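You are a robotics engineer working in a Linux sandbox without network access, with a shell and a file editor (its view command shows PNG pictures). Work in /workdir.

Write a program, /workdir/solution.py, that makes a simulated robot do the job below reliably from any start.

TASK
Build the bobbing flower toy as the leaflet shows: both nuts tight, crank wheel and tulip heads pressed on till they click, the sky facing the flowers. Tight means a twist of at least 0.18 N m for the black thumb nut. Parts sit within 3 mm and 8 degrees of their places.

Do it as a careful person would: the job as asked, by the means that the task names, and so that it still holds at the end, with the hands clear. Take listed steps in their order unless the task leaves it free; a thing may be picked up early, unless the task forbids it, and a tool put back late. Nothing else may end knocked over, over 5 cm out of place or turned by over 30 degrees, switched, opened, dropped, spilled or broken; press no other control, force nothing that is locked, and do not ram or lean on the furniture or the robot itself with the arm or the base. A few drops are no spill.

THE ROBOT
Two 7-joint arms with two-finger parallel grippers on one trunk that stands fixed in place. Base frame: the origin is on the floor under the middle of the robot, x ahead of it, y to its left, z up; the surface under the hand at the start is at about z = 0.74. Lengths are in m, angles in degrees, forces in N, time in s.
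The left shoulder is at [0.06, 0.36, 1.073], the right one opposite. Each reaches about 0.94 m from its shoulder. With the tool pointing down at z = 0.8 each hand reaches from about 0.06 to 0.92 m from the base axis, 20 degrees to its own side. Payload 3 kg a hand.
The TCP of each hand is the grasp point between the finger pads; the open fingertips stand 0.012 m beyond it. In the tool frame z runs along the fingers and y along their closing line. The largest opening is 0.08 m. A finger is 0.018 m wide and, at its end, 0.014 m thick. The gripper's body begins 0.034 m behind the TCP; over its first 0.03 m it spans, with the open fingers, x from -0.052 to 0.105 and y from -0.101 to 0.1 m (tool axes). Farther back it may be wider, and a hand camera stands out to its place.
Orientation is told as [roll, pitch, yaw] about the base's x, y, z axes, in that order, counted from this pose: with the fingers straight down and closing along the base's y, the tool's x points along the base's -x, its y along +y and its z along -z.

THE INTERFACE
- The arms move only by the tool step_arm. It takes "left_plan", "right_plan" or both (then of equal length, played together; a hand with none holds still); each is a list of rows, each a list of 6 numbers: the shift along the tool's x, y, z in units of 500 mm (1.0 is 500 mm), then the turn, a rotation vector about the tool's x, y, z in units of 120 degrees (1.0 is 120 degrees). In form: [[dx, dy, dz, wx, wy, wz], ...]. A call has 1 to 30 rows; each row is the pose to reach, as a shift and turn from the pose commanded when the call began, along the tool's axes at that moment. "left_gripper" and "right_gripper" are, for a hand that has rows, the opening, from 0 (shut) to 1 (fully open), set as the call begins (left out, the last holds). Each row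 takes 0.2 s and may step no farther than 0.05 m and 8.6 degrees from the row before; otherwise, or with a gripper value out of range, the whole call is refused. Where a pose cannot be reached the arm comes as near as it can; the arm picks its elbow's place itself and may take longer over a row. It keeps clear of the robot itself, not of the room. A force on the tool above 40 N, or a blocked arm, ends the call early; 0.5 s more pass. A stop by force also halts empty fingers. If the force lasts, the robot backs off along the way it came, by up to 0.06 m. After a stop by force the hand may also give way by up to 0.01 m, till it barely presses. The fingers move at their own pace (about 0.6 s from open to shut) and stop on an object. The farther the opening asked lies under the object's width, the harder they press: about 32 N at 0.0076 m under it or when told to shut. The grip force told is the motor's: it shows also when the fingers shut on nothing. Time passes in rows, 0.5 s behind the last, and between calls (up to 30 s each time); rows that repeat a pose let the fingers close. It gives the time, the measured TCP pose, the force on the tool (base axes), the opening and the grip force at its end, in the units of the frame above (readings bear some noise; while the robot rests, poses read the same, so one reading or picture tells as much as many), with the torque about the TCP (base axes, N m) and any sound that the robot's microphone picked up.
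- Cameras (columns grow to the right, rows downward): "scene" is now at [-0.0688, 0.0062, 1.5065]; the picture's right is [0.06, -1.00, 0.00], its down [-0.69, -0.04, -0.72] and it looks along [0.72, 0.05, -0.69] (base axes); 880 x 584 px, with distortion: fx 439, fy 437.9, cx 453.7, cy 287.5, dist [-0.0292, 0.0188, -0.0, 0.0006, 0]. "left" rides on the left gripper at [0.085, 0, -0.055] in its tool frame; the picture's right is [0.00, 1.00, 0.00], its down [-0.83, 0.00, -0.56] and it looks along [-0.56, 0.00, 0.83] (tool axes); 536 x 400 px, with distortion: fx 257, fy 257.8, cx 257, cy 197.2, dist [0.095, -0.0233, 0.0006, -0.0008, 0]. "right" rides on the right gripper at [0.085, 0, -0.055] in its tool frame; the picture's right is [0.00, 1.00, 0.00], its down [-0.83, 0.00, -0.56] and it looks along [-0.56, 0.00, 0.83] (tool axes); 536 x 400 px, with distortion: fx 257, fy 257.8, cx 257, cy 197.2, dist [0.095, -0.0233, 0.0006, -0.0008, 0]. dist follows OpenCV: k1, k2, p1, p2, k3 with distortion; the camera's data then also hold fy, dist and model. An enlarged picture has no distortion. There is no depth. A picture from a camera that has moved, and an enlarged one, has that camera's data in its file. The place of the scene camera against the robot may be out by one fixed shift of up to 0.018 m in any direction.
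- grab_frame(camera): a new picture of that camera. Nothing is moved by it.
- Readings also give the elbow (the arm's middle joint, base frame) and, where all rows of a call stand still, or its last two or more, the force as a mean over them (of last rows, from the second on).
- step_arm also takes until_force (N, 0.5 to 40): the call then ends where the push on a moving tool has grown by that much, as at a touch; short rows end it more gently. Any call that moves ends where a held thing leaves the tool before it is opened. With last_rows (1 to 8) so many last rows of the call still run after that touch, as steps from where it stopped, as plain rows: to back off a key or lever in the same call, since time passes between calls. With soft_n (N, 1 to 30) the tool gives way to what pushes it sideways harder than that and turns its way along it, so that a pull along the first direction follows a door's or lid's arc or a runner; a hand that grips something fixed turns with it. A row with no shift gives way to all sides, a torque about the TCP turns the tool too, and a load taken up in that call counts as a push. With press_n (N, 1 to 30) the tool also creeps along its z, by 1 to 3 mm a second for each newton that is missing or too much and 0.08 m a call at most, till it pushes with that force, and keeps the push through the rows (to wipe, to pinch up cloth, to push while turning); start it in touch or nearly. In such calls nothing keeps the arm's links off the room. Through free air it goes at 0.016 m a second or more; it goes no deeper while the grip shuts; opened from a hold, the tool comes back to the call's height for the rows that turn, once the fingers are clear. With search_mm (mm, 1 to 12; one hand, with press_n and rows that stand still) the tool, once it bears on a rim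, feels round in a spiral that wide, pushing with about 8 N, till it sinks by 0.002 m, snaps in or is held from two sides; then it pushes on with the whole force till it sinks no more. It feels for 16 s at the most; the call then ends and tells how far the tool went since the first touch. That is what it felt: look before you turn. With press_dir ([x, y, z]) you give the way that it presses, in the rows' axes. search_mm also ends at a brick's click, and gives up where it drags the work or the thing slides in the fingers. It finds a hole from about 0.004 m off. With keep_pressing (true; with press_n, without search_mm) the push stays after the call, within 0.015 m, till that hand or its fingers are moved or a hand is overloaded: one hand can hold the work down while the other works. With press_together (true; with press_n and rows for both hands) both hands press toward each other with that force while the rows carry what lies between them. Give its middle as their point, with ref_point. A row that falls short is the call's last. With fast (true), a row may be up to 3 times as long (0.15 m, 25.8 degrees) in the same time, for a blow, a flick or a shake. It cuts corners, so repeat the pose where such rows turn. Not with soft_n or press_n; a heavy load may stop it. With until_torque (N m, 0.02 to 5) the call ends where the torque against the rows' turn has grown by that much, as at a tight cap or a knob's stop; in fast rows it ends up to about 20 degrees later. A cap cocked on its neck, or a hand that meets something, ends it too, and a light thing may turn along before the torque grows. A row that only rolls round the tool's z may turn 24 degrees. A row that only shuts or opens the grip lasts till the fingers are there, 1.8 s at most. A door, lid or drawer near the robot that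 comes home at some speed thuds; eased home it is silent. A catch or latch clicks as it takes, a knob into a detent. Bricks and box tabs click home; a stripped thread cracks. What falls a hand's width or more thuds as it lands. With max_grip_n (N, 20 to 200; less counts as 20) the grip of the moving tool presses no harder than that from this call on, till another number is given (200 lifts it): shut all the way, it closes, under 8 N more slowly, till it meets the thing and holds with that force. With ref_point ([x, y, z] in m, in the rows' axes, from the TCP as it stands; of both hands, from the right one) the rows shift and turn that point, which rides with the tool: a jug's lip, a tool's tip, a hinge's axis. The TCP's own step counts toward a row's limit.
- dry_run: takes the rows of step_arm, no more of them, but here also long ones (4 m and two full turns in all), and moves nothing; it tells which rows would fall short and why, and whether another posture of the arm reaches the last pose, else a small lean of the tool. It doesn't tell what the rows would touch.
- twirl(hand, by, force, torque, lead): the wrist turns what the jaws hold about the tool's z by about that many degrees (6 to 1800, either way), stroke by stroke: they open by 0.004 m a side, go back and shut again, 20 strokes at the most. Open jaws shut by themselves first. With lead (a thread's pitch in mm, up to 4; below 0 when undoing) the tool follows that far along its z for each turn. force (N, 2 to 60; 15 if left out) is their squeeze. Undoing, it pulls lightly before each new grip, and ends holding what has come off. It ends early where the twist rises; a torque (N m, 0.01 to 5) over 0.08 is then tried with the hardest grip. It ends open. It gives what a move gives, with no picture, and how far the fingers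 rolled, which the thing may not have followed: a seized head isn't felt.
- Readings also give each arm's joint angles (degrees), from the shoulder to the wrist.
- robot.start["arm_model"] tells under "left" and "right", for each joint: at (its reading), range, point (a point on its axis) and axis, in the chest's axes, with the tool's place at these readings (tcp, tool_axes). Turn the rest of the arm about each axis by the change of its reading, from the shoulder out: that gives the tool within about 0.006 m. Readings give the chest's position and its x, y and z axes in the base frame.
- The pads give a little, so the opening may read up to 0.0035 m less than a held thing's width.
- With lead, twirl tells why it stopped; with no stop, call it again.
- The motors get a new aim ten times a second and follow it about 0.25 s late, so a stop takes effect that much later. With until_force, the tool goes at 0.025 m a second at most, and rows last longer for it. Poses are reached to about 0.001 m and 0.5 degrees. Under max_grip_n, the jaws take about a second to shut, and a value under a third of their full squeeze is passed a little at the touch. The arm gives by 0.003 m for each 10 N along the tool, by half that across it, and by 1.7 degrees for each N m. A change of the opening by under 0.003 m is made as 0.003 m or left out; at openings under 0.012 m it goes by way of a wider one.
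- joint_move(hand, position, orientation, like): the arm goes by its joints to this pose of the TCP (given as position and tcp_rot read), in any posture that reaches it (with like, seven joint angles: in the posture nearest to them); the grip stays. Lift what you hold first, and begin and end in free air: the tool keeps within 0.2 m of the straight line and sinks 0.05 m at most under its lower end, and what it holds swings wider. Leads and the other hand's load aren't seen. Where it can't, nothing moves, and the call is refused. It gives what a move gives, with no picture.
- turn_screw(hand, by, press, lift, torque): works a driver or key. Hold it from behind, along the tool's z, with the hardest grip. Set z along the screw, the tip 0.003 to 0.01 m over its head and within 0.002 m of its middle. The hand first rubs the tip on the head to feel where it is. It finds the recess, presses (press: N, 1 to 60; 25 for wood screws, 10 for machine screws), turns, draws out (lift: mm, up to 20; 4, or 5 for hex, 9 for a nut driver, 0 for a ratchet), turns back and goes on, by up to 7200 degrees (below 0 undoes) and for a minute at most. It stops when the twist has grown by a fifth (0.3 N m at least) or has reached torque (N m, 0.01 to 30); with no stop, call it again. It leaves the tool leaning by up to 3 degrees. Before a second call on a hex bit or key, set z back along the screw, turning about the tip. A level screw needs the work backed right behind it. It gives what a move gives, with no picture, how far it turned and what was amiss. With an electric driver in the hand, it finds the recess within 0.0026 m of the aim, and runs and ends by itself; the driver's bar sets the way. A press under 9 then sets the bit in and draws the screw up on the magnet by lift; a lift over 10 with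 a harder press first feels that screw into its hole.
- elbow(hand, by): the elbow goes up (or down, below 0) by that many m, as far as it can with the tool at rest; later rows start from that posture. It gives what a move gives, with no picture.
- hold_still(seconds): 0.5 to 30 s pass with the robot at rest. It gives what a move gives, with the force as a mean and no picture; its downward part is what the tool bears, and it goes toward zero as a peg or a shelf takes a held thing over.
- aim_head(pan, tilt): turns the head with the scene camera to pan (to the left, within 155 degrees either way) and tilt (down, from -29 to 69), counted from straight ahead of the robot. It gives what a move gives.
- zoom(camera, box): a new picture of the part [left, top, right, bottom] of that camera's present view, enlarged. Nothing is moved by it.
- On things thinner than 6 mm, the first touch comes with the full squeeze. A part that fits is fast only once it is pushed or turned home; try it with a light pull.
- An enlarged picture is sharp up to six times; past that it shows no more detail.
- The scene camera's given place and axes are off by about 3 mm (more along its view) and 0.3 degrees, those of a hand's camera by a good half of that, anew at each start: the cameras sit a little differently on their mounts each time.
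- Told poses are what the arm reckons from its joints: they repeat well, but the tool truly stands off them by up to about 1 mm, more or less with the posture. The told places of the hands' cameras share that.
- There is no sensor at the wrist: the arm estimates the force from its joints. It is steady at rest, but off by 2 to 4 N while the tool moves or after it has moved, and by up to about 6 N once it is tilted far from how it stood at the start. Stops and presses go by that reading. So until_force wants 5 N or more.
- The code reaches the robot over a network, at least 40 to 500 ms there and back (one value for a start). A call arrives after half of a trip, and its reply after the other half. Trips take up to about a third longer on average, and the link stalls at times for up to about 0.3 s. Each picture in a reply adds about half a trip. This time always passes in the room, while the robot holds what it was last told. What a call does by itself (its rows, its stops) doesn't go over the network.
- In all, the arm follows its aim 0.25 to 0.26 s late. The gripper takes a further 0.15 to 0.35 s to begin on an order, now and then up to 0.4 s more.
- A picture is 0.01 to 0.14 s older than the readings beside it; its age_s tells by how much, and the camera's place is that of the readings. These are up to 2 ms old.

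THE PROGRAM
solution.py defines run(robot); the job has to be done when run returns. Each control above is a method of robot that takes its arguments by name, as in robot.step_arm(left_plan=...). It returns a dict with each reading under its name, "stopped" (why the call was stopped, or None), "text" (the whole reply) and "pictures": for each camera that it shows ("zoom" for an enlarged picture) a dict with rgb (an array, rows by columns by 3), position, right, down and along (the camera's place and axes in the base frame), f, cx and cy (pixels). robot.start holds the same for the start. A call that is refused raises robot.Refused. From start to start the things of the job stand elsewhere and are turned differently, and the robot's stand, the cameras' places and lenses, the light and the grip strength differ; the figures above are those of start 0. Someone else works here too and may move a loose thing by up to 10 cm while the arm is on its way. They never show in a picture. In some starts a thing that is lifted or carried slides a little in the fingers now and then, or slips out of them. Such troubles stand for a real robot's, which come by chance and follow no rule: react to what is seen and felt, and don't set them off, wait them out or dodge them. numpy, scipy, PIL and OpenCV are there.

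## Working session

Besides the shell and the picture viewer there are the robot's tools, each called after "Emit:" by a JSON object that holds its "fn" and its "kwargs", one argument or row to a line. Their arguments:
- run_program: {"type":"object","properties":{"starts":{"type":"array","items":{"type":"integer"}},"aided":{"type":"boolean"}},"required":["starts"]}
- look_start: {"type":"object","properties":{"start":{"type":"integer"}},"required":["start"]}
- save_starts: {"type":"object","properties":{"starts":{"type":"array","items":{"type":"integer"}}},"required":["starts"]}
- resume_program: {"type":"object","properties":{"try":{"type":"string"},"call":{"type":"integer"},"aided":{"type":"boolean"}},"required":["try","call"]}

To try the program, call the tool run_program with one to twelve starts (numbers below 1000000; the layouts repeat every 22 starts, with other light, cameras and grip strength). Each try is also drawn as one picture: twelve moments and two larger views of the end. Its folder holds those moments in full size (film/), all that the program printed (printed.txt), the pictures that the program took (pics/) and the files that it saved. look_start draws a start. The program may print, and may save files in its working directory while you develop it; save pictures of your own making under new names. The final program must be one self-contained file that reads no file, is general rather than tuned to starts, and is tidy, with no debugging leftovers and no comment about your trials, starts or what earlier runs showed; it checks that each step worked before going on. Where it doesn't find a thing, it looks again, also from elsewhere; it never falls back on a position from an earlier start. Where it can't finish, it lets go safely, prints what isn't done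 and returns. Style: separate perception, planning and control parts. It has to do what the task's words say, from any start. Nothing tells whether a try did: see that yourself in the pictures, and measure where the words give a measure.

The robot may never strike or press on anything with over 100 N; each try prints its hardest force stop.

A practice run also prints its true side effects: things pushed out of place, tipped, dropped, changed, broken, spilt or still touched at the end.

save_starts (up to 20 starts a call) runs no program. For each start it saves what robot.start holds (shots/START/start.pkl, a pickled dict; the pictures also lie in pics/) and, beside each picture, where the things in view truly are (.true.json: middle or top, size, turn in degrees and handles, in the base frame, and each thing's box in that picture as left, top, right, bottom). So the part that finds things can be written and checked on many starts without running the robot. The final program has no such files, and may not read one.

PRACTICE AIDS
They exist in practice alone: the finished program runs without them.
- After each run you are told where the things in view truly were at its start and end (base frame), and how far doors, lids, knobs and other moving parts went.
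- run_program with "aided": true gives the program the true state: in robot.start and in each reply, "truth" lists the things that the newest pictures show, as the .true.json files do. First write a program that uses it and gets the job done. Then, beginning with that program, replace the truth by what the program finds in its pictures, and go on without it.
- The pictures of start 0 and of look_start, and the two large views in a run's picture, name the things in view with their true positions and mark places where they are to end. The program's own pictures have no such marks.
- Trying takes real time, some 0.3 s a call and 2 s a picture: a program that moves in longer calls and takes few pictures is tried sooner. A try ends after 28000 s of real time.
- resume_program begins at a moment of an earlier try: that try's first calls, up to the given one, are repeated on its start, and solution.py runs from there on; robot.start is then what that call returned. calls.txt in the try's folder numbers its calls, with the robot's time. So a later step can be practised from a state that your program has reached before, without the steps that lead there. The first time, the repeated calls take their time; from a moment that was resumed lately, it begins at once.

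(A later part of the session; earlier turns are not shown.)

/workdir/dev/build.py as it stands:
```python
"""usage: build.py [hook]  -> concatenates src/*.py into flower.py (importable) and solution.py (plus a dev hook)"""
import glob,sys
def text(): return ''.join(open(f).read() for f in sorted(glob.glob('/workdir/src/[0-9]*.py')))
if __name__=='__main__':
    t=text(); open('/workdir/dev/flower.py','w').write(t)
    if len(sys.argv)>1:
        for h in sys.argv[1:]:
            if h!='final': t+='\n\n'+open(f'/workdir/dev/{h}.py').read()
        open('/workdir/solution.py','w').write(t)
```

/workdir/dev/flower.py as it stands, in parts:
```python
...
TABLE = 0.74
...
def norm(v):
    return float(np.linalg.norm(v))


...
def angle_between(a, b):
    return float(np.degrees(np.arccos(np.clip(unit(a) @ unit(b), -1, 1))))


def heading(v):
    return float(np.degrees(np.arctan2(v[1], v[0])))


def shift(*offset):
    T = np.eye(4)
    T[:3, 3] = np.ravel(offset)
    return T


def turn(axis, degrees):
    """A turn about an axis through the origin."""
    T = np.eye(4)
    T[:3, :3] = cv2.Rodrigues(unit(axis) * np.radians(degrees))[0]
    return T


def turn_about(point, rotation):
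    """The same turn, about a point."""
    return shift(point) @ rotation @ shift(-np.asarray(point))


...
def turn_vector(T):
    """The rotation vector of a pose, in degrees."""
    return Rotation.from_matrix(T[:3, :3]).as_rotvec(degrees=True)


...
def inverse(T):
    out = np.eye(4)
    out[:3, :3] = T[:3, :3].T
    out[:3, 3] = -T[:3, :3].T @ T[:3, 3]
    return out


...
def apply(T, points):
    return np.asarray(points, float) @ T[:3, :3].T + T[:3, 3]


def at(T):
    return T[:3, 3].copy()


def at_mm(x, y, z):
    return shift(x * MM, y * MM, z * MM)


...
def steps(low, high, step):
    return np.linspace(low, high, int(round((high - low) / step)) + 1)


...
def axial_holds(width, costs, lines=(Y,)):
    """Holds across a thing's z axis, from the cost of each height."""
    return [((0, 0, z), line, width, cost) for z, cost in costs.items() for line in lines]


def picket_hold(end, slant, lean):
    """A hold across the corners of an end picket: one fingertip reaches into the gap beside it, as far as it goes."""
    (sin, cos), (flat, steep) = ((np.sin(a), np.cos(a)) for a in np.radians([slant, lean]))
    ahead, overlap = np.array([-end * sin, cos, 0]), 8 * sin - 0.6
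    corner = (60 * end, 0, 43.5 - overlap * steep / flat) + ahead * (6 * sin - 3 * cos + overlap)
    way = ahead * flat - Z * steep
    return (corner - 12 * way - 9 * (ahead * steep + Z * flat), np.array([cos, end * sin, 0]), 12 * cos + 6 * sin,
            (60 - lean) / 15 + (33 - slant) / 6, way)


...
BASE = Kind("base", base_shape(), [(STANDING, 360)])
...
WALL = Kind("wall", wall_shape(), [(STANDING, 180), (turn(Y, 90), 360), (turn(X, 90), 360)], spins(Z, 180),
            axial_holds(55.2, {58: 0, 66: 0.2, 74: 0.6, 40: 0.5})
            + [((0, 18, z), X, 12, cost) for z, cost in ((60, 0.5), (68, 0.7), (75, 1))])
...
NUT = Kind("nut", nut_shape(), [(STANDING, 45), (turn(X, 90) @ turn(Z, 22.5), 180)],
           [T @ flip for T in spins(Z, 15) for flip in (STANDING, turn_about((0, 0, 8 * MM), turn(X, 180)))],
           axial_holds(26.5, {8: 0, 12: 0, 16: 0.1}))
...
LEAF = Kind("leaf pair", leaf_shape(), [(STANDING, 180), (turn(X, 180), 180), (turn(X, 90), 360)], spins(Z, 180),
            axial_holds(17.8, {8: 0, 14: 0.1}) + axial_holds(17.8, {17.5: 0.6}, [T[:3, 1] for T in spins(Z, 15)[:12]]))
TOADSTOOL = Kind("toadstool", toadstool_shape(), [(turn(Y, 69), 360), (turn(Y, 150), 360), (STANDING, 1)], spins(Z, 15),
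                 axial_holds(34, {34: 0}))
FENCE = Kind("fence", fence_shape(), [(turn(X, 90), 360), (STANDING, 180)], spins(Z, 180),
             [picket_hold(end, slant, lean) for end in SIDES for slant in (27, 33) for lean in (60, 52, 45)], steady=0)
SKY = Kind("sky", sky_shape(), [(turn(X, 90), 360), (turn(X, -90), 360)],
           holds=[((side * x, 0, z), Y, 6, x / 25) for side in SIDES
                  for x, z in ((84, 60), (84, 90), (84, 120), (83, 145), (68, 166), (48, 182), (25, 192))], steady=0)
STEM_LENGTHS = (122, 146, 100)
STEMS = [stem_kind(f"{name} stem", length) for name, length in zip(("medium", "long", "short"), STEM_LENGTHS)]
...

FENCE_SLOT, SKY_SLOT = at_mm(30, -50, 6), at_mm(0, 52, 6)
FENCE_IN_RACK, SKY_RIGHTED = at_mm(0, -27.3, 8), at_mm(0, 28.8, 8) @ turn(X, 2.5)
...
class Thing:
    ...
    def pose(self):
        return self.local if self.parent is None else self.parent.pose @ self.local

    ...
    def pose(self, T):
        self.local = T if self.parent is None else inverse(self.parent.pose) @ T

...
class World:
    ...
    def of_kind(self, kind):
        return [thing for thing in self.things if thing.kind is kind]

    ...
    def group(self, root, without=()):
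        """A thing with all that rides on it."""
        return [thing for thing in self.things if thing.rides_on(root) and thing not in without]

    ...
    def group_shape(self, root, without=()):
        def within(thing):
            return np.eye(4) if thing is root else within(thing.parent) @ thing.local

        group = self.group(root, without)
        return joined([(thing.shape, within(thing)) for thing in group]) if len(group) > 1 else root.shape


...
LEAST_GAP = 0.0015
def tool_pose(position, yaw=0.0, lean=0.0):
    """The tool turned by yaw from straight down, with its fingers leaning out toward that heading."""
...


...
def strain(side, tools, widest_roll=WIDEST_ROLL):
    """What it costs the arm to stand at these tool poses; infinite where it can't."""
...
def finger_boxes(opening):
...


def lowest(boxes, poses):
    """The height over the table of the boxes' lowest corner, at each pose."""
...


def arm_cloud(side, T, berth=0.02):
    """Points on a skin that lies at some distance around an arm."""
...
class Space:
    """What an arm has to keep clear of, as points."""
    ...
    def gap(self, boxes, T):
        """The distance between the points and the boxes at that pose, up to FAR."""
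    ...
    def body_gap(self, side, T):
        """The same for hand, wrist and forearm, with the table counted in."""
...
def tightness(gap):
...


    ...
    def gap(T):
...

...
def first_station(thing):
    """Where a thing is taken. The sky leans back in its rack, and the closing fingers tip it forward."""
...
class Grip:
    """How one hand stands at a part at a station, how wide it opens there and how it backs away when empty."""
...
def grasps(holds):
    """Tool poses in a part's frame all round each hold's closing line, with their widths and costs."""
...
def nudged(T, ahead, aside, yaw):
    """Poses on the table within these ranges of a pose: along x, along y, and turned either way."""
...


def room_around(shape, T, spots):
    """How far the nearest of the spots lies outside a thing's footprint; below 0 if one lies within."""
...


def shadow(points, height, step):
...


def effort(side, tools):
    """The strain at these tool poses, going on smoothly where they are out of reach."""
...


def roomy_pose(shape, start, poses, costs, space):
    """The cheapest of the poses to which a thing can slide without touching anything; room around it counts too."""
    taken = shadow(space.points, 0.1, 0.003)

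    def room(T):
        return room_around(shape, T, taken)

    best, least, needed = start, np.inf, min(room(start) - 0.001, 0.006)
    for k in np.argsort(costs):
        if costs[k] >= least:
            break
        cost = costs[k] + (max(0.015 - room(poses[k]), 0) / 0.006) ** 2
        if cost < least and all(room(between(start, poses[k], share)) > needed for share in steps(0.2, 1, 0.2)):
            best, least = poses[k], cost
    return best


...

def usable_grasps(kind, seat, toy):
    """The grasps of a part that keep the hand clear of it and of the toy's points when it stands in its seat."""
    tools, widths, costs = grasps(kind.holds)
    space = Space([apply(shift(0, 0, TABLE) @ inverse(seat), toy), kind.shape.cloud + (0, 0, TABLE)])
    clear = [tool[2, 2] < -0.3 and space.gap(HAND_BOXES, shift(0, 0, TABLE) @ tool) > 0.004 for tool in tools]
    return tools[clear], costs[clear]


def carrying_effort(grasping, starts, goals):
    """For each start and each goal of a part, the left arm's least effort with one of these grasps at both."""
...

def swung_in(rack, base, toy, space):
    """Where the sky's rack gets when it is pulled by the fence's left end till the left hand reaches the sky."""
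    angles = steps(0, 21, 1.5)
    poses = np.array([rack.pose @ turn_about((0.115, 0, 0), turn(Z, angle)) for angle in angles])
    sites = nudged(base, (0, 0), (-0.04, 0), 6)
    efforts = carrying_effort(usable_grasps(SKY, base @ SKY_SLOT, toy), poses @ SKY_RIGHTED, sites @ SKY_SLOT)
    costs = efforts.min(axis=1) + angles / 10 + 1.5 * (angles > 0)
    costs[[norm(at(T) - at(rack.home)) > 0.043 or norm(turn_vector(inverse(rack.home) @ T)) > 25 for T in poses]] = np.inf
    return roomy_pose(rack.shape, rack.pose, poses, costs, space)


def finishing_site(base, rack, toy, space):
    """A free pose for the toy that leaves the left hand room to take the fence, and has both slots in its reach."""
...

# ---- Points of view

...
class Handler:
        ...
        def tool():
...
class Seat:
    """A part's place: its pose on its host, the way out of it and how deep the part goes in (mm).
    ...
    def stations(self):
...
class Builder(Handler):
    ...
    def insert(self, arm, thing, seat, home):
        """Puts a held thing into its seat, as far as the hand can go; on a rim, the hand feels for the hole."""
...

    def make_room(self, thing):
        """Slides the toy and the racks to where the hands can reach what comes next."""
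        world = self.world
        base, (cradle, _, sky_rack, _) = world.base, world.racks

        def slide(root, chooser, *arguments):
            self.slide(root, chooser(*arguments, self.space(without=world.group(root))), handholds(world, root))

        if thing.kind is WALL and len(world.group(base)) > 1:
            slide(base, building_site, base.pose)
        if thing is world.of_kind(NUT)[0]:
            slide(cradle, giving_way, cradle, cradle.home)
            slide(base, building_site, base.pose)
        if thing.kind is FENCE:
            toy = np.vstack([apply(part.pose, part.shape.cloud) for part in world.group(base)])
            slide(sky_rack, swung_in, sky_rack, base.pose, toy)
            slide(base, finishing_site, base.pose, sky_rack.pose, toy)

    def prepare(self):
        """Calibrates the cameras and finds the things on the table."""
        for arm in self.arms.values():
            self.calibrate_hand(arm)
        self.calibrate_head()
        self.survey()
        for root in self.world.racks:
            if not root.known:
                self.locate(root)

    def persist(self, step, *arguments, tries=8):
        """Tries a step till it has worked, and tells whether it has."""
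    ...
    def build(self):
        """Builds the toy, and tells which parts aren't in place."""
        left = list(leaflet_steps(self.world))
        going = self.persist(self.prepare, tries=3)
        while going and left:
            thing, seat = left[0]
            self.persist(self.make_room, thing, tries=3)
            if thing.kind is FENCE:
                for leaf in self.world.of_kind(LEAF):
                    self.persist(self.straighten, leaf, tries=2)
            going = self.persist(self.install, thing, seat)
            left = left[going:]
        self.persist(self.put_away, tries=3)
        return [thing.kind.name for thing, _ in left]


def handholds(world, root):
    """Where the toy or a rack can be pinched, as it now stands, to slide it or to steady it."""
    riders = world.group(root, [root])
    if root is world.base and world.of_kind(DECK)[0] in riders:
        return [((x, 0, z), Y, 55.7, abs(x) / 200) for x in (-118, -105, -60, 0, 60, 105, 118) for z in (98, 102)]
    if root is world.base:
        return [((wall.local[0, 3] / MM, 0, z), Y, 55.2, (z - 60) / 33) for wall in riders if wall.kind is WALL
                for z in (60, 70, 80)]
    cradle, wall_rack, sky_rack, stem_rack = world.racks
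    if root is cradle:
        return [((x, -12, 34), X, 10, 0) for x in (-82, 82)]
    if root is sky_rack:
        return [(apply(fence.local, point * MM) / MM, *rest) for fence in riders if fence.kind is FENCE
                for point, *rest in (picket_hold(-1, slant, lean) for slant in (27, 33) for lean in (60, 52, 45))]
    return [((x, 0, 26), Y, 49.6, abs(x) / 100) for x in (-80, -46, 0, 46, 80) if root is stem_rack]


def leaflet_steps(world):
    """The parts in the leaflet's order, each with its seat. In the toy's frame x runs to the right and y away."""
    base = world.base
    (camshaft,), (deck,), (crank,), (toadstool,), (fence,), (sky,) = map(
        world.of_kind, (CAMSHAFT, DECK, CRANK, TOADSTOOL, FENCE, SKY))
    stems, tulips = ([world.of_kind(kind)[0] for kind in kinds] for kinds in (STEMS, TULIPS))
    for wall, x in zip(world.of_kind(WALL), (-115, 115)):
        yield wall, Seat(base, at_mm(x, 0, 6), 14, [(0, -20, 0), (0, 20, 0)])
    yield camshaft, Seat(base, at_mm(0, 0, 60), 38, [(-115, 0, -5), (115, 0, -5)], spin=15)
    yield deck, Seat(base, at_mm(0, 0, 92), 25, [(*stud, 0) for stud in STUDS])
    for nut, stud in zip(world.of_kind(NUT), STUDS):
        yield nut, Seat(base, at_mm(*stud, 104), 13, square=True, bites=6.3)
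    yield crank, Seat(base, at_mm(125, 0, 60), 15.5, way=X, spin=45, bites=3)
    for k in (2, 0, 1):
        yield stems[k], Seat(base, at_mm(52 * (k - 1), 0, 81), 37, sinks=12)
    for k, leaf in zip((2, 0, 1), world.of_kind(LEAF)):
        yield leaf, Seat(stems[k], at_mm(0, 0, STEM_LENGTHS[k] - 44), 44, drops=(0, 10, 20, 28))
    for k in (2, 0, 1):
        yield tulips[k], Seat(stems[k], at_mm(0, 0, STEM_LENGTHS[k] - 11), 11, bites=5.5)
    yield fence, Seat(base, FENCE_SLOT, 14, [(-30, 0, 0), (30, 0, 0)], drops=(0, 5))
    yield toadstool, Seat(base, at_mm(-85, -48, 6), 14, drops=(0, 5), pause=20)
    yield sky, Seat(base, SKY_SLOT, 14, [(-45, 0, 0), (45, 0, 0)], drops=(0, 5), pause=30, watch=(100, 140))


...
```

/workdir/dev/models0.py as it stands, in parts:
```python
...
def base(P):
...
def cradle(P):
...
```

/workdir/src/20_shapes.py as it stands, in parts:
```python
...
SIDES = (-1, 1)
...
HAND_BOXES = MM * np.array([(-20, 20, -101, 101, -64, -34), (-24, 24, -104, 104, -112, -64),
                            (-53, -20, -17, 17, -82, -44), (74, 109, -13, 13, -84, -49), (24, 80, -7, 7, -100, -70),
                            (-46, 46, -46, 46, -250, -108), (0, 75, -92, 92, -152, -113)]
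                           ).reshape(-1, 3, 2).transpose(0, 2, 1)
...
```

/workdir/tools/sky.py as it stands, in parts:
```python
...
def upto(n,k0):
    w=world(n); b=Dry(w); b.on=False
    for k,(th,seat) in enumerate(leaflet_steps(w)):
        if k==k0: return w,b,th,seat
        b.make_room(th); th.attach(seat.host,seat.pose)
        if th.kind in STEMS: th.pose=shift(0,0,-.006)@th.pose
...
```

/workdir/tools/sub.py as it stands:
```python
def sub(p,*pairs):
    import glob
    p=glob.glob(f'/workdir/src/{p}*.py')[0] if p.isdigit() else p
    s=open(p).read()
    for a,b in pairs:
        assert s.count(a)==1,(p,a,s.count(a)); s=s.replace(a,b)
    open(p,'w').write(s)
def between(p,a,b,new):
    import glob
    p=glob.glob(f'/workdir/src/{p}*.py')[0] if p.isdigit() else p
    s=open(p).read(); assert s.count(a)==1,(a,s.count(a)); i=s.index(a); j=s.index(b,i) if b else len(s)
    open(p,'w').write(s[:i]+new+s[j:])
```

```bash
cd /workdir; python - <<'E'
import sys; sys.path.insert(0,'tools')
from sub import *
sub('25',('''           holds=[((side * x, 0, z), Y, 6, x / 25) for side in SIDES
                  for x, z in ((84, 60), (84, 90), (84, 120), (83, 145), (68, 166), (48, 182), (25, 192))], steady=0)
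''','''           holds=[(apply(turn(Y, at_arch), 96 * Z) + 98 * Z, Y, 6, abs(at_arch) / 18, apply(turn(Y, at_arch + lean), -Z))
                  for at_arch in steps(-60, 60, 7.5) for lean in steps(-40, 40, 5)], steady=0)
'''),('''            (60 - lean) / 15 + (33 - slant) / 6, way)''','''            abs(60 - lean) / 15 + (33 - slant) / 6, way)'''))
between('50','def usable_grasps(','# ---- Points of view','''def carrying_effort(side, kind, starts, slot, toy, sites):
    """For each pose at which a part is taken and each site of the toy, the least effort to bring it to its slot."""
    tools, _, costs = grasps(kind.holds)
    tools, costs = (kind.twins[:, None] @ tools).reshape(-1, 4, 4), np.tile(costs, len(kind.twins))
    space = Space([toy, apply(slot, kind.shape.cloud)])
    clear = [tool[2, 2] < -0.3 and space.gap(HAND_BOXES, slot @ tool) > 0.005 for tool in tools]
    at_start = effort(side, np.reshape(starts, (-1, 1, 1, 4, 4)) @ kind.twins[:, None] @ tools[clear]).min(axis=1)
    at_slot = effort(side, (sites @ slot)[:, None] @ tools[clear]) + costs[clear]
    return np.array([(row + at_slot).min(axis=1) for row in at_start])


def swung_in(rack, base, toy, space):
    """Where the sky's rack gets when it is pulled by the fence's left end till the left hand reaches the sky.

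    The rack may nudge its light neighbour a little."""
    angles = steps(0, 24, 1.5)
    poses = np.array([rack.pose @ turn_about((0.11, 0, 0), turn(Z, angle)) for angle in angles])
    costs = carrying_effort("left", SKY, poses @ SKY_RIGHTED, SKY_SLOT, toy, base[None])[:, 0] + angles / 10 + 1.5 * (angles > 0)
    costs[[norm(at(T) - at(rack.home)) > 0.045 or norm(turn_vector(inverse(rack.home) @ T)) > 25 for T in poses]] = np.inf
    return roomy_pose(rack.shape, rack.pose, poses, costs, space)


def sites_around(base):
    """Poses for the toy near where it stands, with what it costs to go there and to face away from the robot."""
    poses = nudged(base, (-0.04, 0.03), (-0.14, 0.14), 15)
    return poses, 5 * np.linalg.norm(poses[:, :3, 3] - at(base), axis=1) + (poses[:, 0, 0] / 0.25) ** 2


def garden_site(base, fence, toadstool, toy, space):
    """A free pose for the toy that leaves the left hand room to take the fence, with the front slots in reach."""
    poses, costs = sites_around(base)
    fence_grasp = grasps([picket_hold(1, 27, 45)])[0][0]
    needed = shadow(arm_cloud("left", fence @ fence_grasp, 0), 0.16, 0.012)
    costs += [(max(-room_around(BASE.shape, T, needed), 0) / 0.012) ** 2 for T in poses]
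    costs += effort("left", poses @ FENCE_SLOT @ fence_grasp)
    costs += np.minimum(carrying_effort("right", TOADSTOOL, toadstool, TOADSTOOL_HOLE, toy, poses)[0], 10)
    return roomy_pose(BASE.shape, base, poses, costs, space)


def sky_site(base, sky, toy, space):
    """A free pose for the toy at which the left hand, as it has taken the sky, reaches the back slot."""
    poses, costs = sites_around(base)
    return roomy_pose(BASE.shape, base, poses, costs + carrying_effort("left", SKY, sky, SKY_SLOT, toy, poses)[0], space)


''')
sub('25',('FENCE_SLOT, SKY_SLOT = at_mm(30, -50, 6), at_mm(0, 52, 6)','FENCE_SLOT, TOADSTOOL_HOLE, SKY_SLOT = at_mm(30, -50, 6), at_mm(-85, -48, 6), at_mm(0, 52, 6)'))
sub('80',('Seat(base, at_mm(-85, -48, 6), 14,','Seat(base, TOADSTOOL_HOLE, 14,'),
('picket_hold(-1, slant, lean) for slant in (27, 33) for lean in (60, 52, 45))','picket_hold(-1, slant, 31) for slant in (27, 33))'))
between('70','    def make_room(','    def prepare(','''    def make_room(self, thing):
        """Slides the toy and the racks to where the hands can reach what comes next."""
        world = self.world
        base, (cradle, wall_rack, sky_rack, _), toy = world.base, world.racks, world.group_shape(world.base).cloud

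        def slide(root, chooser, *arguments, soft=None):
            space = self.space(without=[*world.group(root), soft])
            self.slide(root, chooser(*arguments, space), handholds(world, root))

        if thing.kind is NUT:
            slide(cradle, giving_way, cradle, cradle.home)
        if thing.kind is NUT or (thing.kind is WALL and len(world.group(base)) > 1):
            slide(base, building_site, base.pose)
        if thing.kind is FENCE:
            slide(sky_rack, swung_in, sky_rack, base.pose, toy, soft=wall_rack)
            slide(base, garden_site, base.pose, thing.pose, world.of_kind(TOADSTOOL)[0].pose, toy)
        if thing.kind is SKY:
            slide(base, sky_site, base.pose, first_station(thing).pose, toy)

''')
E
grep -n "class Shape" -A42 src/20_shapes.py; grep -n "def joined" -A14 src/20_shapes.py
```

```text
35:class Shape:
36-    """Several lofts as one rigid thing: faces and edges to look for, boxes and points to keep clear of."""
37-
38-    def __init__(self, *lofts):
39-        self.lofts = lofts
40-        firsts = np.cumsum([0] + [len(loft.quads) for loft in lofts])
41-        self.quads = np.vstack([loft.quads for loft in lofts])
42-        self.paint = np.concatenate([loft.paint for loft in lofts])
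43-        self.inlay = np.concatenate([np.full(len(loft.quads), loft.inlay) for loft in lofts])
44-        across = np.cross(self.quads[:, 2] - self.quads[:, 0], self.quads[:, 3] - self.quads[:, 1])
45-        self.normal, self.areas = unit(across), np.linalg.norm(across, axis=1) / 2
46-        self.centre = self.quads.mean(axis=1)
47-        self.edges = np.vstack([loft.edges for loft in lofts])
48-        self.sides = np.vstack([np.where(loft.sides < 0, -1, loft.sides + first)
49-                                for loft, first in zip(lofts, firsts)])
50-        solid = [loft.quads.reshape(-1, 3) for loft in lofts if not loft.inlay]
51-        self.boxes = np.array([[points.min(axis=0), points.max(axis=0)] for points in solid])
52-        self.corners = grid(*zip(self.boxes[:, 0].min(axis=0), self.boxes[:, 1].max(axis=0)))
53-        self.middle = self.corners.mean(axis=0)
54-        self.radius = norm(self.corners[0] - self.middle)
55-        self._cloud = None
56-
57-    @property
58-    def cloud(self):
59-        """Points on the surface, about 3 mm apart."""
60-        if self._cloud is None:
61-            patches = []
62-            for a, b, c, d in self.quads[~self.inlay]:
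63-                s = np.linspace(0, 1, 2 + int(max(norm(b - a), norm(c - d)) / 0.003))[:, None, None]
64-                t = np.linspace(0, 1, 2 + int(max(norm(d - a), norm(c - b)) / 0.003))[None, :, None]
65-                patches.append(((a + (b - a) * s) * (1 - t) + (d + (c - d) * s) * t).reshape(-1, 3))
66-            points = np.vstack(patches)
67-            outermost_first = points[np.argsort(-np.linalg.norm(points - self.middle, axis=1))]
68-            kept = np.unique(np.round(outermost_first / 0.003).astype(int), axis=0, return_index=True)[1]
69-            self._cloud = outermost_first[kept]
70-        return self._cloud
71-
72-
73-def joined(placed):
74-    return Shape(*[loft.moved(T) for shape, T in placed for loft in shape.lofts])
75-
76-
77-def ring(outline, z):
73:def joined(placed):
74-    return Shape(*[loft.moved(T) for shape, T in placed for loft in shape.lofts])
75-
76-
77-def ring(outline, z):
78-    outline = np.asarray(outline, float)
79-    return np.column_stack([outline, np.broadcast_to(z, len(outline))])
80-
81-
82-def circle(radius, n=24, centre=(0, 0)):
83-    a = np.arange(n) * 2 * np.pi / n
84-    radius = np.asarray(radius, float) * 2 / (1 + np.cos(np.pi / n))
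85-    return np.column_stack([radius * np.cos(a), radius * np.sin(a)]) + centre
86-
87-
```

```bash
cd /workdir; python - <<'E'
import sys; sys.path.insert(0,'tools')
from sub import *
sub('50',('''def roomy_pose(shape, start, poses, costs, space):
    """The cheapest of the poses to which a thing can slide without touching anything; room around it counts too."""''',
'''def roomy_pose(shape, start, poses, costs, space, nudge=0.0):
    """The cheapest of the poses to which a thing can slide, nudging nothing farther than given; room counts too."""'''),
('return room_around(shape, T, taken)\n','return room_around(shape, T, taken) + nudge\n'),
('''till the left hand reaches the sky.

    The rack may nudge its light neighbour a little."""''','''till the left hand reaches the sky."""'''),
('''> 25 for T in poses]] = np.inf
    return roomy_pose(rack.shape, rack.pose, poses, costs, space)''','''> 25 for T in poses]] = np.inf
    return roomy_pose(rack.shape, rack.pose, poses, costs, space, 0.022)'''))
between('70','    def make_room(','    def prepare(','''    def make_room(self, thing):
        """Slides the toy and the racks to where the hands can reach what comes next."""
        world = self.world
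        base, (cradle, _, sky_rack, _) = world.base, world.racks

        def slide(root, chooser, *arguments):
            self.slide(root, chooser(*arguments, self.space(without=world.group(root))), handholds(world, root))

        if thing.kind is NUT:
            slide(cradle, giving_way, cradle, cradle.home)
        if thing.kind is NUT or (thing.kind is WALL and len(world.group(base)) > 1):
            slide(base, building_site, base.pose)
        if thing.kind is FENCE:
            toy = world.group_shape(base).cloud
            slide(sky_rack, swung_in, sky_rack, base.pose, toy)
            slide(base, garden_site, base.pose, thing.pose, world.of_kind(TOADSTOOL)[0].pose, toy)
        if thing.kind is SKY:
            slide(base, sky_site, base.pose, first_station(thing).pose, world.group_shape(base).cloud)

''')
E
python dev/build.py; export OMP_NUM_THREADS=1; (time python tools/dry.py "[0,1,2,3,4,5,6,7,8,9,10]" "[5,16,17,18]" > /tmp/d1.txt 2>&1 &  python tools/dry.py "[19,20,21,11,12,13,14,15,16,17,18]" "[5,16,17,18]" > /tmp/d2.txt 2>&1; wait); cat /tmp/d1.txt /tmp/d2.txt
```

```text
0: <bas -5,-30,-6> <bas -50,10,0> nut:R <sky -23,0,12L> <bas -5,-40,6R> fen:L(3) toa:RLv5 sky:L[-25 0.675 0.670]
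1: <bas 0,-20,-6> <bas -50,10,0> nut:R <sky -28,4,15L> <bas 0,-30,3R> fen:L(3) toa:Rv5 <bas -5,30,3R> sky:Lv5[-25 0.679 0.671]
2: <bas -25,-50,-6> <bas -30,10,12> nut:R <sky -19,-6,10L> <bas -15,-60,-9R> fen:L(3) toa:R(3)v5 sky:L[-76 0.671 0.681]
3: <bas -30,-10,-18> <bas -50,20,9> nut:R <sky -34,2,18L> <bas 0,-60,0R> fen:L(3) toa:R(3)v5 <bas 0,40,0R> sky:L[-25 0.678 0.665]
4: <bas -10,-10,0> <bas -45,30,-3> nut:R <sky -11,-4,6L> <bas 0,-60,0R> fen:L(3) toa:R(3)v5 <bas 0,30,6R> sky:L[-25 0.693 0.682]
5: <bas -25,-30,0> <bas -45,20,-3> nut:R <sky -17,-2,9L> <bas -5,-70,6R> fen:L(3) toa:-----FAIL[41s] <bas 0,90,0R> sky:L[-25 0.677 0.670]
6: <bas -30,-50,-12> <bas -55,20,3> nut:R <sky -11,-4,6L> <bas 5,-60,3R> fen:L(3) toa:Rv5 <bas -5,40,0R> sky:L[-25 0.669 0.665]
7: <bas -20,-40,3> <bas -15,0,0> <bas -25,20,-6R> nut:R <sky -43,4,22L> <bas 0,-20,12R> fen:L(3) toa:Rv5 <bas -10,70,0R> sky:L[-25 0.675 0.668]
8: <bas -45,-30,-18> <bas -45,30,12> nut:R <sky -42,-6,22L> <bas 0,-100,-3R> fen:L(3) toa:R(3)v5 <bas 0,80,3R> sky:L[-25 0.667 0.664]
9: <bas -35,-10,0> <bas -35,10,-3> nut:R <bas -5,-110,0R> fen:L(3) toa:R(3)v5 <bas 10,130,6R> sky:L[-25 0.665 0.667]
10: <bas -5,-20,-6> <bas -55,30,6> nut:R <sky -42,-8,22L> <bas -5,-140,-15R> fen:L(3) toa:-----FAIL[46s] <bas 5,50,12R> sky:L[-76 0.679 0.674]
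19: <bas -15,-10,-9> <bas -50,10,-3> nut:R <sky -42,11,22L> <bas 0,-50,6R> fen:L(3) toa:Rv5 <bas -10,80,3R> sky:L[-48 0.703 0.674]
20: <bas -25,-20,-6> <bas -55,0,-6> <bas 10,-20,-6L> nut:R <sky -43,-0,22L> <bas -10,-50,0R> fen:L(3) toa:-----FAIL[41s] <bas 0,110,12R> sky:L[-25 0.698 0.671]
21: <bas -5,-30,-12> <bas -50,30,6> nut:R <sky -39,18,22L> fen:L(3) toa:R(3)v5 <bas 10,70,-6R> sky:L[48 0.689 0.696]
11: <bas -5,-20,-3> <bas -50,30,3> nut:R <bas 0,-80,3R> fen:L(3) toa:R(3)v5 sky:L[-83 0.675 0.677]
12: <bas -25,-30,3> <bas -50,10,-3> nut:R <sky -16,-6,9L> <bas 0,-30,3R> fen:L(3) toa:Rv5 sky:L[-25 0.685 0.686]
13: <bas -5,-20,-6> <bas -55,40,6> nut:R <bas 0,-110,0R> fen:L(3) toa:R(3)v5 sky:L[-25 0.689 0.677]
14: <bas -10,-50,0> <bas -60,20,12> nut:R <sky -29,1,15L> <bas 5,-10,0R> fen:L(3) toa:Rv5 sky:L[-25 0.679 0.667]
15: <bas -30,-60,-12> <bas -45,20,3> nut:R <bas 0,-10,6R> fen:L(3) toa:Rv5 <bas 0,40,3R> sky:L[-25 0.690 0.665]
16: <bas -40,-50,-18> <bas -55,20,0> nut:R <bas 0,-50,3R> fen:L(3) toa:R(3)v5 sky:L[-25 0.685 0.681]
17: <bas -25,-20,3> <bas -40,0,0> nut:R <sky -42,9,22L> fen:L(3) toa:Rv5 <bas 0,10,3R> sky:Lv5[-25 0.677 0.671]
18: <bas -35,-20,-21> <bas -55,30,15> nut:R <sky -14,-4,7L> <bas 0,-80,0R> fen:L(3) toa:Rv5 sky:L[-25 0.671 0.664]
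real	6m27.656s
user	6m21.171s
sys	0m2.751s
```

```bash
cd /workdir; python - <<'E'
import sys; sys.path.insert(0,'tools')
from sub import *
between('50','def sites_around(','# ---- Points of view','''def finishing_site(side, kind, start, slot, base, toy, space):
    """A free pose for the toy at which a hand can take a part at its start and reach its slot with the same grasp."""
    poses = nudged(base, (-0.04, 0.03), (-0.14, 0.14), 15)
    costs = 5 * np.linalg.norm(poses[:, :3, 3] - at(base), axis=1) + (poses[:, 0, 0] / 0.25) ** 2
    costs += carrying_effort(side, kind, start, slot, toy, poses)[0]
    if kind is FENCE:
        needed = shadow(arm_cloud(side, start @ grasps([picket_hold(1, 27, 45)])[0][0], 0), 0.16, 0.012)
        costs += [(max(-room_around(BASE.shape, T, needed), 0) / 0.012) ** 2 for T in poses]
    return roomy_pose(BASE.shape, base, poses, costs, space)


''')
sub('25',('FENCE_SLOT, TOADSTOOL_HOLE, SKY_SLOT = at_mm(30, -50, 6), at_mm(-85, -48, 6), at_mm(0, 52, 6)','SKY_SLOT = at_mm(0, 52, 6)'))
sub('80',('''    yield fence, Seat(base, FENCE_SLOT, 14, [(-30, 0, 0), (30, 0, 0)], drops=(0, 5))
    yield toadstool, Seat(base, TOADSTOOL_HOLE, 14, drops=(0, 5), pause=20)
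''','''    yield toadstool, Seat(base, at_mm(-85, -48, 6), 14, drops=(0, 5), pause=20)
    yield fence, Seat(base, at_mm(30, -50, 6), 14, [(-30, 0, 0), (30, 0, 0)], drops=(0, 5))
'''))
sub('70',('''            toy = world.group_shape(base).cloud
            slide(sky_rack, swung_in, sky_rack, base.pose, toy)
            slide(base, garden_site, base.pose, thing.pose, world.of_kind(TOADSTOOL)[0].pose, toy)
        if thing.kind is SKY:
            slide(base, sky_site, base.pose, first_station(thing).pose, world.group_shape(base).cloud)
''','''            slide(sky_rack, swung_in, sky_rack, base.home, world.group_shape(base).cloud)
        if thing.kind in (TOADSTOOL, FENCE, SKY):
            slide(base, finishing_site, "right" if thing.kind is TOADSTOOL else "left", thing.kind, first_station(thing).pose,
                  seat.local, base.pose, world.group_shape(base).cloud)
'''),('def make_room(self, thing):','def make_room(self, thing, seat):'),
('''            self.persist(self.make_room, thing, tries=3)
            if thing.kind is FENCE:
                for leaf in self.world.of_kind(LEAF):
                    self.persist(self.straighten, leaf, tries=2)
''','''            if thing.kind is TOADSTOOL:
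                for leaf in self.world.of_kind(LEAF):
                    self.persist(self.straighten, leaf, tries=2)
            self.persist(self.make_room, thing, seat, tries=3)
'''),('sky_rack, base.home, world','sky_rack, base.pose, world'))
sub('50',('''    costs = carrying_effort("left", SKY, poses @ SKY_RIGHTED, SKY_SLOT, toy, base[None])[:, 0] + angles / 10 + 1.5 * (angles > 0)
''','''    handy_site = shift(base[0, 3], 0.05, TABLE) @ turn(Z, -90)
    costs = carrying_effort("left", SKY, poses @ SKY_RIGHTED, SKY_SLOT, toy, handy_site[None])[:, 0]
    costs += angles / 10 + 1.5 * (angles > 0)
'''))
E
sed -i 's/b.make_room(th)/b.make_room(th,seat)/' tools/dry.py tools/sky.py
python dev/build.py; export OMP_NUM_THREADS=1; (time python tools/dry.py "[0,5,10]" "[16,17,18]" > /tmp/d1.txt 2>&1 &  python tools/dry.py "[20,2,17]" "[16,17,18]" > /tmp/d2.txt 2>&1; wait); cat /tmp/d1.txt /tmp/d2.txt
```

```text
0: <bas -5,-30,-6> <bas -50,10,0> <bas 0,-10,6R> toa:-----FAIL[69s] <sky -23,0,12L> <bas -5,-30,0R> fen:L(3) sky:L[-25 0.675 0.670]
5: <bas -25,-30,0> <bas -45,20,-3> <bas 0,0,6R> toa:R <sky -20,-3,11L> <bas -5,-70,0R> fen:L(3) <bas 0,90,0R> sky:L[-25 0.671 0.670]
10: <bas -5,-20,-6> <bas -55,30,6> toa:Rv5 <sky -42,-8,22L> <bas -5,-140,-15R> fen:L(3) <bas 5,50,12R> sky:L[-76 0.679 0.674]
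20: <bas -25,-20,-6> <bas -55,0,-6> <bas 10,-20,-6> <bas -5,40,9R> toa:Rv5 <sky -43,-0,22L> <bas 10,-60,-15R> fen:L(3) <bas -10,60,15R> sky:L[-25 0.698 0.686]
2: <bas -25,-50,-6> <bas -30,10,12> <bas 0,0,-6R> toa:R <sky -32,-12,18L> <bas -5,-70,0R> fen:L(3) <bas -20,80,0R> sky:L[-25 0.664 0.664]
17: <bas -25,-20,3> <bas -40,0,0> toa:Rv5 <sky -42,9,22L> fen:L(3) <bas 0,10,3R> sky:Lv5[-25 0.677 0.671]
real	2m26.513s
user	2m24.956s
sys	0m0.847s
```

```bash
cd /workdir; grep -n "def toadstool_shape" -A8 src/20_shapes.py; cat > /tmp/a.py <<'E'
import sys; sys.path.insert(0,'/workdir/tools')
from sky import *
w,b,th,seat=upto(0,16); b.make_room(th,seat); sp=b.space(without=[th])
P,W,C=grasps(th.kind.holds); st0=first_station(th)
print(at(st0.pose),at(seat.pose))
for side in ('right','left'):
  for k,p in enumerate(P):
    if p[2,2]>-.1: continue
    row=[]
    for st in [st0]+seat.stations():
        own=Space([apply(st.pose,th.shape.cloud)]); s=''
        for tw in th.kind.twins:
            t=st.pose@tw@p
            if np.isinf(strain(side,t)): s+='.'; continue
            if lowest(HAND_BOXES,t)<LEAST_GAP: s+='_'; continue
            g=Grip(side,t,W[k],st,sp,own); s+='x' if np.isinf(g.cost) else str(min(9,int(g.cost)))
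        row.append(s)
    print(side,f"lean {angle_between(p[:3,2],-Z):.0f} camup {p[2,0]:+.1f}",' '.join(row))
E
OMP_NUM_THREADS=1 python /tmp/a.py
```

```text
186:def toadstool_shape():
187-    return Shape(lathe([(0, 0), (3, 0), (4, 1), (4, 14), (7.05, 14), (7.05, 31), (0, 31)], WHITE, n=16),
188-                 lathe([(0, 31), (15.6, 31), (17, 33.5), (16, 39), (12.7, 43), (9.8, 46), (4, 47.6), (0, 48)], RED))
189-
190-
191-def fence_shape():
192-    picket = np.array([(-6, 20), (6, 20), (6, 44.5), (0, 52.5), (-6, 44.5)])
193-    outlines = [rectangle(132, 14.2, (0, 21.1)), rectangle(60, 14, (0, 7))] + [picket + (20 * k, 0) for k in range(-3, 4)]
194-    return Shape(*[prism(outline, -3, 3, WHITE, UPRIGHT) for outline in outlines])
[ 0.867 -0.118  0.76 ] [0.68349077 0.12982477 0.746     ]
right lean 75 camup -1.0 ....__...__............. .....__...____.......... .....__...____..........
right lean 75 camup +1.0 ....xx...xx............. ....____..____.......... ....xxxx..xxxx..........
right lean 60 camup -0.9 ....___..___............ ....____..____.......... ....____..____..........
right lean 60 camup +0.9 ....xxx...xx............ ....xxxx...xxx.......... ....xxxx...xxx..........
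right lean 45 camup -0.7 ....xxxxxx0x............ ....__________.......... ....xxxxxxxxxx..........
right lean 45 camup +0.7 ....xxxx...0............ ....xxxxxx..xx.......... ....xxxxxx..xx..........
right lean 30 camup -0.5 ....xxx12x0............. ....xxxxxxxxxxx......... ....xxxxxxxxxxx.........
right lean 30 camup +0.5 ....0000................ ....xxxxxx...xx......... ....xxxxxx...xx.........
right lean 15 camup -0.3 ........................ ...xxxxxxxxxxxx......... ...xxxxxxxxxxxx.........
right lean 15 camup +0.3 ........................ ...xxxxxxx....x......... ...xxxxxxx....x.........
right lean 0 camup -0.0 ........................ ........................ ........................
right lean 0 camup +0.0 ........................ ........................ ........................
right lean 15 camup +0.3 ........................ ..x............xxxxxxx.. ..x............xxxxxxx..
right lean 15 camup -0.3 ........................ xxx............xxxxxxxxx xxx............xxxxxxxxx
right lean 30 camup +0.5 ................0000.... .xx.............xxxxxx.. .xx.............xxxxxx..
right lean 30 camup -0.5 ................xxx12x0. xxx.............xxxxxxxx xxx.............xxxxxxxx
right lean 45 camup +0.7 ................xxxx...0 xx..............xxxxxx.. xx..............xxxxxx..
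right lean 45 camup -0.7 ................xxxxxx0x __..............________ xx..............xxxxxxxx
right lean 60 camup +0.9 ................xxx...xx xx..............xxxx...x xx..............xxxx...x
right lean 60 camup -0.9 ................___..___ __..............____..__ __..............____..__
right lean 75 camup +1.0 ................xx...xx. __..............____..__ xx..............xxxx..xx
right lean 75 camup -1.0 ................__...__. __...............__...__ __...............__...__
left lean 75 camup -1.0 ........................ ____..................__ ____..................__
left lean 75 camup +1.0 ........................ ____..______..........__ xxxx..xxxxxx..........xx
left lean 60 camup -0.9 ........................ ____..____...........___ ____..____...........___
left lean 60 camup +0.9 ........................ xxxx..xxxxxxx........xxx xxxx..xxxxxxx........xxx
left lean 45 camup -0.7 ........................ ___________.........____ xxxxxxxxxxx.........xxxx
left lean 45 camup +0.7 ........................ xx...xxxxxxxxx......xxxx xx...xxxxxxxxx......xxxx
left lean 30 camup -0.5 ........................ xxxxxxxxxxx.....xxxxxxxx xxxxxxxxxxx.....xxxxxxxx
left lean 30 camup +0.5 ........................ x....xxxxxxxxxxxxxxxxxxx x....xxxxxxxxxxxxxxxxxxx
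left lean 15 camup -0.3 ........................ xxxxxxxxxxxx....xxxxxxxx xxxxxxxxxxxx....xxxxxxxx
left lean 15 camup +0.3 ........................ x...xxxxxxxxxxxxxxxxxxxx x...xxxxxxxxxxxxxxxxxxxx
left lean 0 camup -0.0 ........................ xxxxxxxxxxxx....xxxxxxxx xxxxxxxxxxxx....xxxxxxxx
left lean 0 camup +0.0 ........................ ....xxxxxxxxxxxxxxxxxxxx ....xxxxxxxxxxxxxxxxxxxx
left lean 15 camup +0.3 ........................ xxxxxxxxxxxxx...xxxxxxxx xxxxxxxxxxxxx...xxxxxxxx
left lean 15 camup -0.3 ........................ ....xxxxxxxxxxxxxxxxxxxx ....xxxxxxxxxxxxxxxxxxxx
left lean 30 camup +0.5 ........................ xxxxxxxxxxxxx....xxxxxxx xxxxxxxxxxxxx....xxxxxxx
left lean 30 camup -0.5 ........................ ....xxxxxxxxxxxxxxxxxxx. ....xxxxxxxxxxxxxxxxxxx.
left lean 45 camup +0.7 ........................ xx......xxxxxx...xxxxxxx xx......xxxxxx...xxxxxxx
left lean 45 camup -0.7 ........................ ........_______________. ........xxxxxxxxxxxxxxx.
left lean 60 camup +0.9 ........................ x........xxxxxxx..xxxxxx x........xxxxxxx..xxxxxx
left lean 60 camup -0.9 ........................ ........._______..____.. ........._______..____..
left lean 75 camup +1.0 ........................ ..........______..______ ..........xxxxxx..xxxxxx
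left lean 75 camup -1.0 ........................ ..........______........ ..........______........
```

```bash
cd /workdir; cat > /tmp/a.py <<'E'
import sys; sys.path.insert(0,'/workdir/tools')
from sky import *
w,b,th,seat=upto(0,16); b.make_room(th,seat); sp=b.space(without=[th])
P,W,C=grasps(th.kind.holds)
S={t.kind.name+str(i):Space([apply(t.pose,t.shape.cloud)]) for i,t in enumerate(w.things) if t is not th and t.known and norm(t.middle-at(seat.pose))<.25}
for st in seat.stations():
  for lean in (15,30,45,60):
    for up in (0,1):
      for yaw in (-30,-15,0,15,30,45):
        t=tool_pose(apply(st.pose,(0,0,.034)),heading(w.base.pose[:3,1])+yaw,lean)@turn(Z,180*up)
        h=min((s.gap(HAND_BOXES,t),k) for k,s in S.items()); f=min((s.gap(finger_boxes(.041),t),k) for k,s in S.items())
        if st.short and lowest(HAND_BOXES,t)>0: print(lean,up,yaw,f"hand {h[0]*1000:.1f} {h[1]} fingers {f[0]*1000:.1f} {f[1]} body {sp.body_gap('right',t)*1000:.0f}")
E
OMP_NUM_THREADS=1 python /tmp/a.py
```

```text
15 0 -30 hand 0.0 deck16 fingers 0.0 wall7 body 0
15 0 -15 hand 0.0 base0 fingers 1.2 wall7 body 0
15 0 0 hand 0.0 base0 fingers 8.7 wall7 body 0
15 0 15 hand 0.0 base0 fingers 9.3 camshaft6 body 0
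15 0 30 hand 0.0 base0 fingers 0.0 camshaft6 body 0
15 0 45 hand 0.0 base0 fingers 0.0 camshaft6 body 0
15 1 -30 hand 0.0 deck16 fingers 0.0 wall7 body 0
15 1 -15 hand 0.0 deck16 fingers 1.2 wall7 body 0
15 1 0 hand 0.0 leaf pair24 fingers 8.7 wall7 body 0
15 1 15 hand 0.0 deck16 fingers 9.3 camshaft6 body 0
15 1 30 hand 0.0 camshaft6 fingers 0.0 camshaft6 body 0
15 1 45 hand 0.0 camshaft6 fingers 0.0 camshaft6 body 0
30 0 -30 hand 0.0 nut20 fingers 0.0 wall7 body 0
30 0 -15 hand 0.0 base0 fingers 0.0 wall7 body 0
30 0 0 hand 0.0 nut20 fingers 6.7 wall7 body 0
30 0 15 hand 0.0 deck16 fingers 10.1 base0 body 0
30 0 30 hand 0.0 camshaft6 fingers 2.8 camshaft6 body 0
30 0 45 hand 0.0 base0 fingers 0.0 camshaft6 body 0
30 1 -30 hand 0.0 leaf pair23 fingers 0.0 wall7 body 0
30 1 -15 hand 0.0 leaf pair23 fingers 0.0 wall7 body 0
30 1 0 hand 0.0 leaf pair23 fingers 6.7 wall7 body 0
30 1 15 hand 0.0 deck16 fingers 10.1 base0 body 0
30 1 30 hand 0.0 camshaft6 fingers 2.8 camshaft6 body 0
30 1 45 hand 0.0 camshaft6 fingers 0.0 camshaft6 body 0
45 0 -30 hand 2.0 nut20 fingers 0.0 wall7 body 2
45 0 -15 hand 5.5 nut20 fingers 0.0 wall7 body 3
45 0 0 hand 1.0 cradle2 fingers 5.6 wall7 body 1
45 0 15 hand 1.0 cradle2 fingers 8.4 camshaft6 body 1
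45 0 30 hand 0.0 cradle2 fingers 3.7 camshaft6 body 0
45 0 45 hand 0.0 camshaft6 fingers 0.0 camshaft6 body 0
45 1 -30 hand 2.3 leaf pair23 fingers 0.0 wall7 body 2
45 1 -15 hand 2.7 leaf pair23 fingers 0.0 wall7 body 3
45 1 0 hand 1.0 cradle2 fingers 5.6 wall7 body 1
45 1 15 hand 0.1 cradle2 fingers 8.4 camshaft6 body 0
45 1 30 hand 0.0 deck16 fingers 3.7 camshaft6 body 0
45 1 45 hand 0.0 camshaft6 fingers 0.0 camshaft6 body 0
60 1 -30 hand 3.7 cradle2 fingers 0.0 wall7 body 4
60 1 -15 hand 1.3 cradle2 fingers 0.0 wall7 body 1
60 1 0 hand 0.0 cradle2 fingers 5.6 wall7 body 0
60 1 15 hand 0.0 cradle2 fingers 6.1 camshaft6 body 0
60 1 30 hand 0.0 cradle2 fingers 2.0 camshaft6 body 0
60 1 45 hand 0.0 camshaft6 fingers 0.1 camshaft6 body 0
```

```bash
cd /workdir; python - <<'E'
import sys; sys.path.insert(0,'tools')
from sub import *
sub('25',('''                 axial_holds(34, {34: 0}))''','''                 [((0, 0, 34), Y, 34, 0, apply(turn(Y, lean), -Z)) for lean in steps(0, 150, 7.5)])'''))
sub('50',('''def roomy_pose(shape, start, poses, costs, space, nudge=0.0):
    """The cheapest of the poses to which a thing can slide, nudging nothing farther than given; room counts too."""''',
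'''def roomy_pose(shape, start, poses, costs, space, nudge=0.0, extra=lambda k: 0):
    """The cheapest of the poses to which a thing can slide, nudging nothing farther than given.

    Room around it counts too, and so does an extra cost that is worked out only for the poses in the lead."""'''),
('''        if cost < least and all(room(between(start, poses[k], share)) > needed for share in steps(0.2, 1, 0.2)):
            best, least = poses[k], cost
''','''        if cost < least and all(room(between(start, poses[k], share)) > needed for share in steps(0.2, 1, 0.2)):
            best, least = min((best, least), (poses[k], cost + extra(k)), key=lambda option: option[1])
'''))
between('50','def carrying_effort(','def swung_in(','''def carrying_efforts(side, kind, starts, slot, toy, sites):
    """The tool poses in the toy's frame that put a part in a slot, and the effort for each start, site and such pose."""
    tools, widths, costs = grasps(kind.holds)
    tools, costs = (kind.twins[:, None] @ tools).reshape(-1, 4, 4), np.tile(costs, len(kind.twins))
    space, raised = Space([toy]), shift(0, 0, 0.003) @ slot
    costs += [tightness(min(space.gap(HAND_BOXES, T), space.gap(finger_boxes(widths[0] + 0.007), T))) if T[2, 2] < -0.3
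              else np.inf for T in raised @ tools]
    tools, costs = tools[costs < 8], costs[costs < 8]
    at_start = effort(side, np.reshape(starts, (-1, 1, 1, 4, 4)) @ kind.twins[:, None] @ tools).min(axis=1)
    return raised @ tools, at_start[:, None] + effort(side, (sites @ raised)[:, None] @ tools) + costs


''')
sub('50',('''    costs = carrying_effort("left", SKY, poses @ SKY_RIGHTED, SKY_SLOT, toy, handy_site[None])[:, 0]
''','''    costs = carrying_efforts("left", SKY, poses @ SKY_RIGHTED, SKY_SLOT, toy, handy_site[None])[1].min(axis=(1, 2))
'''),('''    costs += carrying_effort(side, kind, start, slot, toy, poses)[0]
''','''    tools, (efforts,) = carrying_efforts(side, kind, start, slot, toy, poses)
'''),('''for T in poses]
    return roomy_pose(BASE.shape, base, poses, costs, space)


# ---- Points''','''for T in poses]

    def crowding(k):
        return min(efforts[k, g] + min(tightness(space.body_gap(side, poses[k] @ tools[g]) - 0.003), 15)
                   for g in np.argsort(efforts[k])[:5]) - efforts[k].min()

    return roomy_pose(BASE.shape, base, poses, costs + efforts.min(axis=1), space, extra=crowding)


# ---- Points'''))
E
python dev/build.py; export OMP_NUM_THREADS=1; (time python tools/dry.py "[0,1,2,3,4,5,6,7,8,9,10]" "[16,17,18]" > /tmp/d1.txt 2>&1 &  python tools/dry.py "[19,20,21,11,12,13,14,15,16,17,18]" "[16,17,18]" > /tmp/d2.txt 2>&1; wait); cat /tmp/d1.txt /tmp/d2.txt | cut -d'>' -f3-
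```

```text
Traceback (most recent call last):

    for n in np.ravel(ns): dry(int(n),np.ndim(ns)==0,only)
                           ~~~^^^^^^^^^^^^^^^^^^^^^^^^^^^^
  File "/workdir/tools/dry.py", line 43, in dry
    b.on=not only or k in only; b.make_room(th,seat); T=seat.pose
                                ~~~~~~~~~~~^^^^^^^^^
  File "/workdir/dev/flower.py", line 2210, in make_room
    slide(base, finishing_site, "right" if thing.kind is TOADSTOOL else "left", thing.kind, first_station(thing).pose,
    ~~~~~^^^^^^^^^^^^^^^^^^^^^^^^^^^^^^^^^^^^^^^^^^^^^^^^^^^^^^^^^^^^^^^^^^^^^^^^^^^^^^^^^^^^^^^^^^^^^^^^^^^^^^^^^^^^^
          seat.local, base.pose, world.group_shape(base).cloud)
          ^^^^^^^^^^^^^^^^^^^^^^^^^^^^^^^^^^^^^^^^^^^^^^^^^^^^^
  File "/workdir/dev/flower.py", line 2201, in slide
    self.slide(root, chooser(*arguments, self.space(without=world.group(root))), handholds(world, root))
                     ~~~~~~~^^^^^^^^^^^^^^^^^^^^^^^^^^^^^^^^^^^^^^^^^^^^^^^^^^^
  File "/workdir/dev/flower.py", line 1467, in finishing_site
    tools, (efforts,) = carrying_efforts(side, kind, start, slot, toy, poses)
                        ~~~~~~~~~~~~~~~~^^^^^^^^^^^^^^^^^^^^^^^^^^^^^^^^^^^^^
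  File "/workdir/dev/flower.py", line 1445, in carrying_efforts
    costs += [tightness(min(space.gap(HAND_BOXES, T), space.gap(finger_boxes(widths[0] + 0.007), T))) if T[2, 2] < -0.3
              else np.inf for T in raised @ tools]
numpy._core._exceptions._UFuncOutputCastingError: Cannot cast ufunc 'add' output from dtype('float64') to dtype('int64') with casting rule 'same_kind'
Traceback (most recent call last):

    for n in np.ravel(ns): dry(int(n),np.ndim(ns)==0,only)
                           ~~~^^^^^^^^^^^^^^^^^^^^^^^^^^^^
  File "/workdir/tools/dry.py", line 43, in dry
    b.on=not only or k in only; b.make_room(th,seat); T=seat.pose
                                ~~~~~~~~~~~^^^^^^^^^
  File "/workdir/dev/flower.py", line 2210, in make_room
    slide(base, finishing_site, "right" if thing.kind is TOADSTOOL else "left", thing.kind, first_station(thing).pose,
    ~~~~~^^^^^^^^^^^^^^^^^^^^^^^^^^^^^^^^^^^^^^^^^^^^^^^^^^^^^^^^^^^^^^^^^^^^^^^^^^^^^^^^^^^^^^^^^^^^^^^^^^^^^^^^^^^^^
          seat.local, base.pose, world.group_shape(base).cloud)
          ^^^^^^^^^^^^^^^^^^^^^^^^^^^^^^^^^^^^^^^^^^^^^^^^^^^^^
  File "/workdir/dev/flower.py", line 2201, in slide
    self.slide(root, chooser(*arguments, self.space(without=world.group(root))), handholds(world, root))
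                     ~~~~~~~^^^^^^^^^^^^^^^^^^^^^^^^^^^^^^^^^^^^^^^^^^^^^^^^^^^
  File "/workdir/dev/flower.py", line 1467, in finishing_site
    tools, (efforts,) = carrying_efforts(side, kind, start, slot, toy, poses)
                        ~~~~~~~~~~~~~~~~^^^^^^^^^^^^^^^^^^^^^^^^^^^^^^^^^^^^^
  File "/workdir/dev/flower.py", line 1445, in carrying_efforts
    costs += [tightness(min(space.gap(HAND_BOXES, T), space.gap(finger_boxes(widths[0] + 0.007), T))) if T[2, 2] < -0.3
              else np.inf for T in raised @ tools]
numpy._core._exceptions._UFuncOutputCastingError: Cannot cast ufunc 'add' output from dtype('float64') to dtype('int64') with casting rule 'same_kind'
real	0m22.154s
user	0m21.941s
sys	0m0.112s
```

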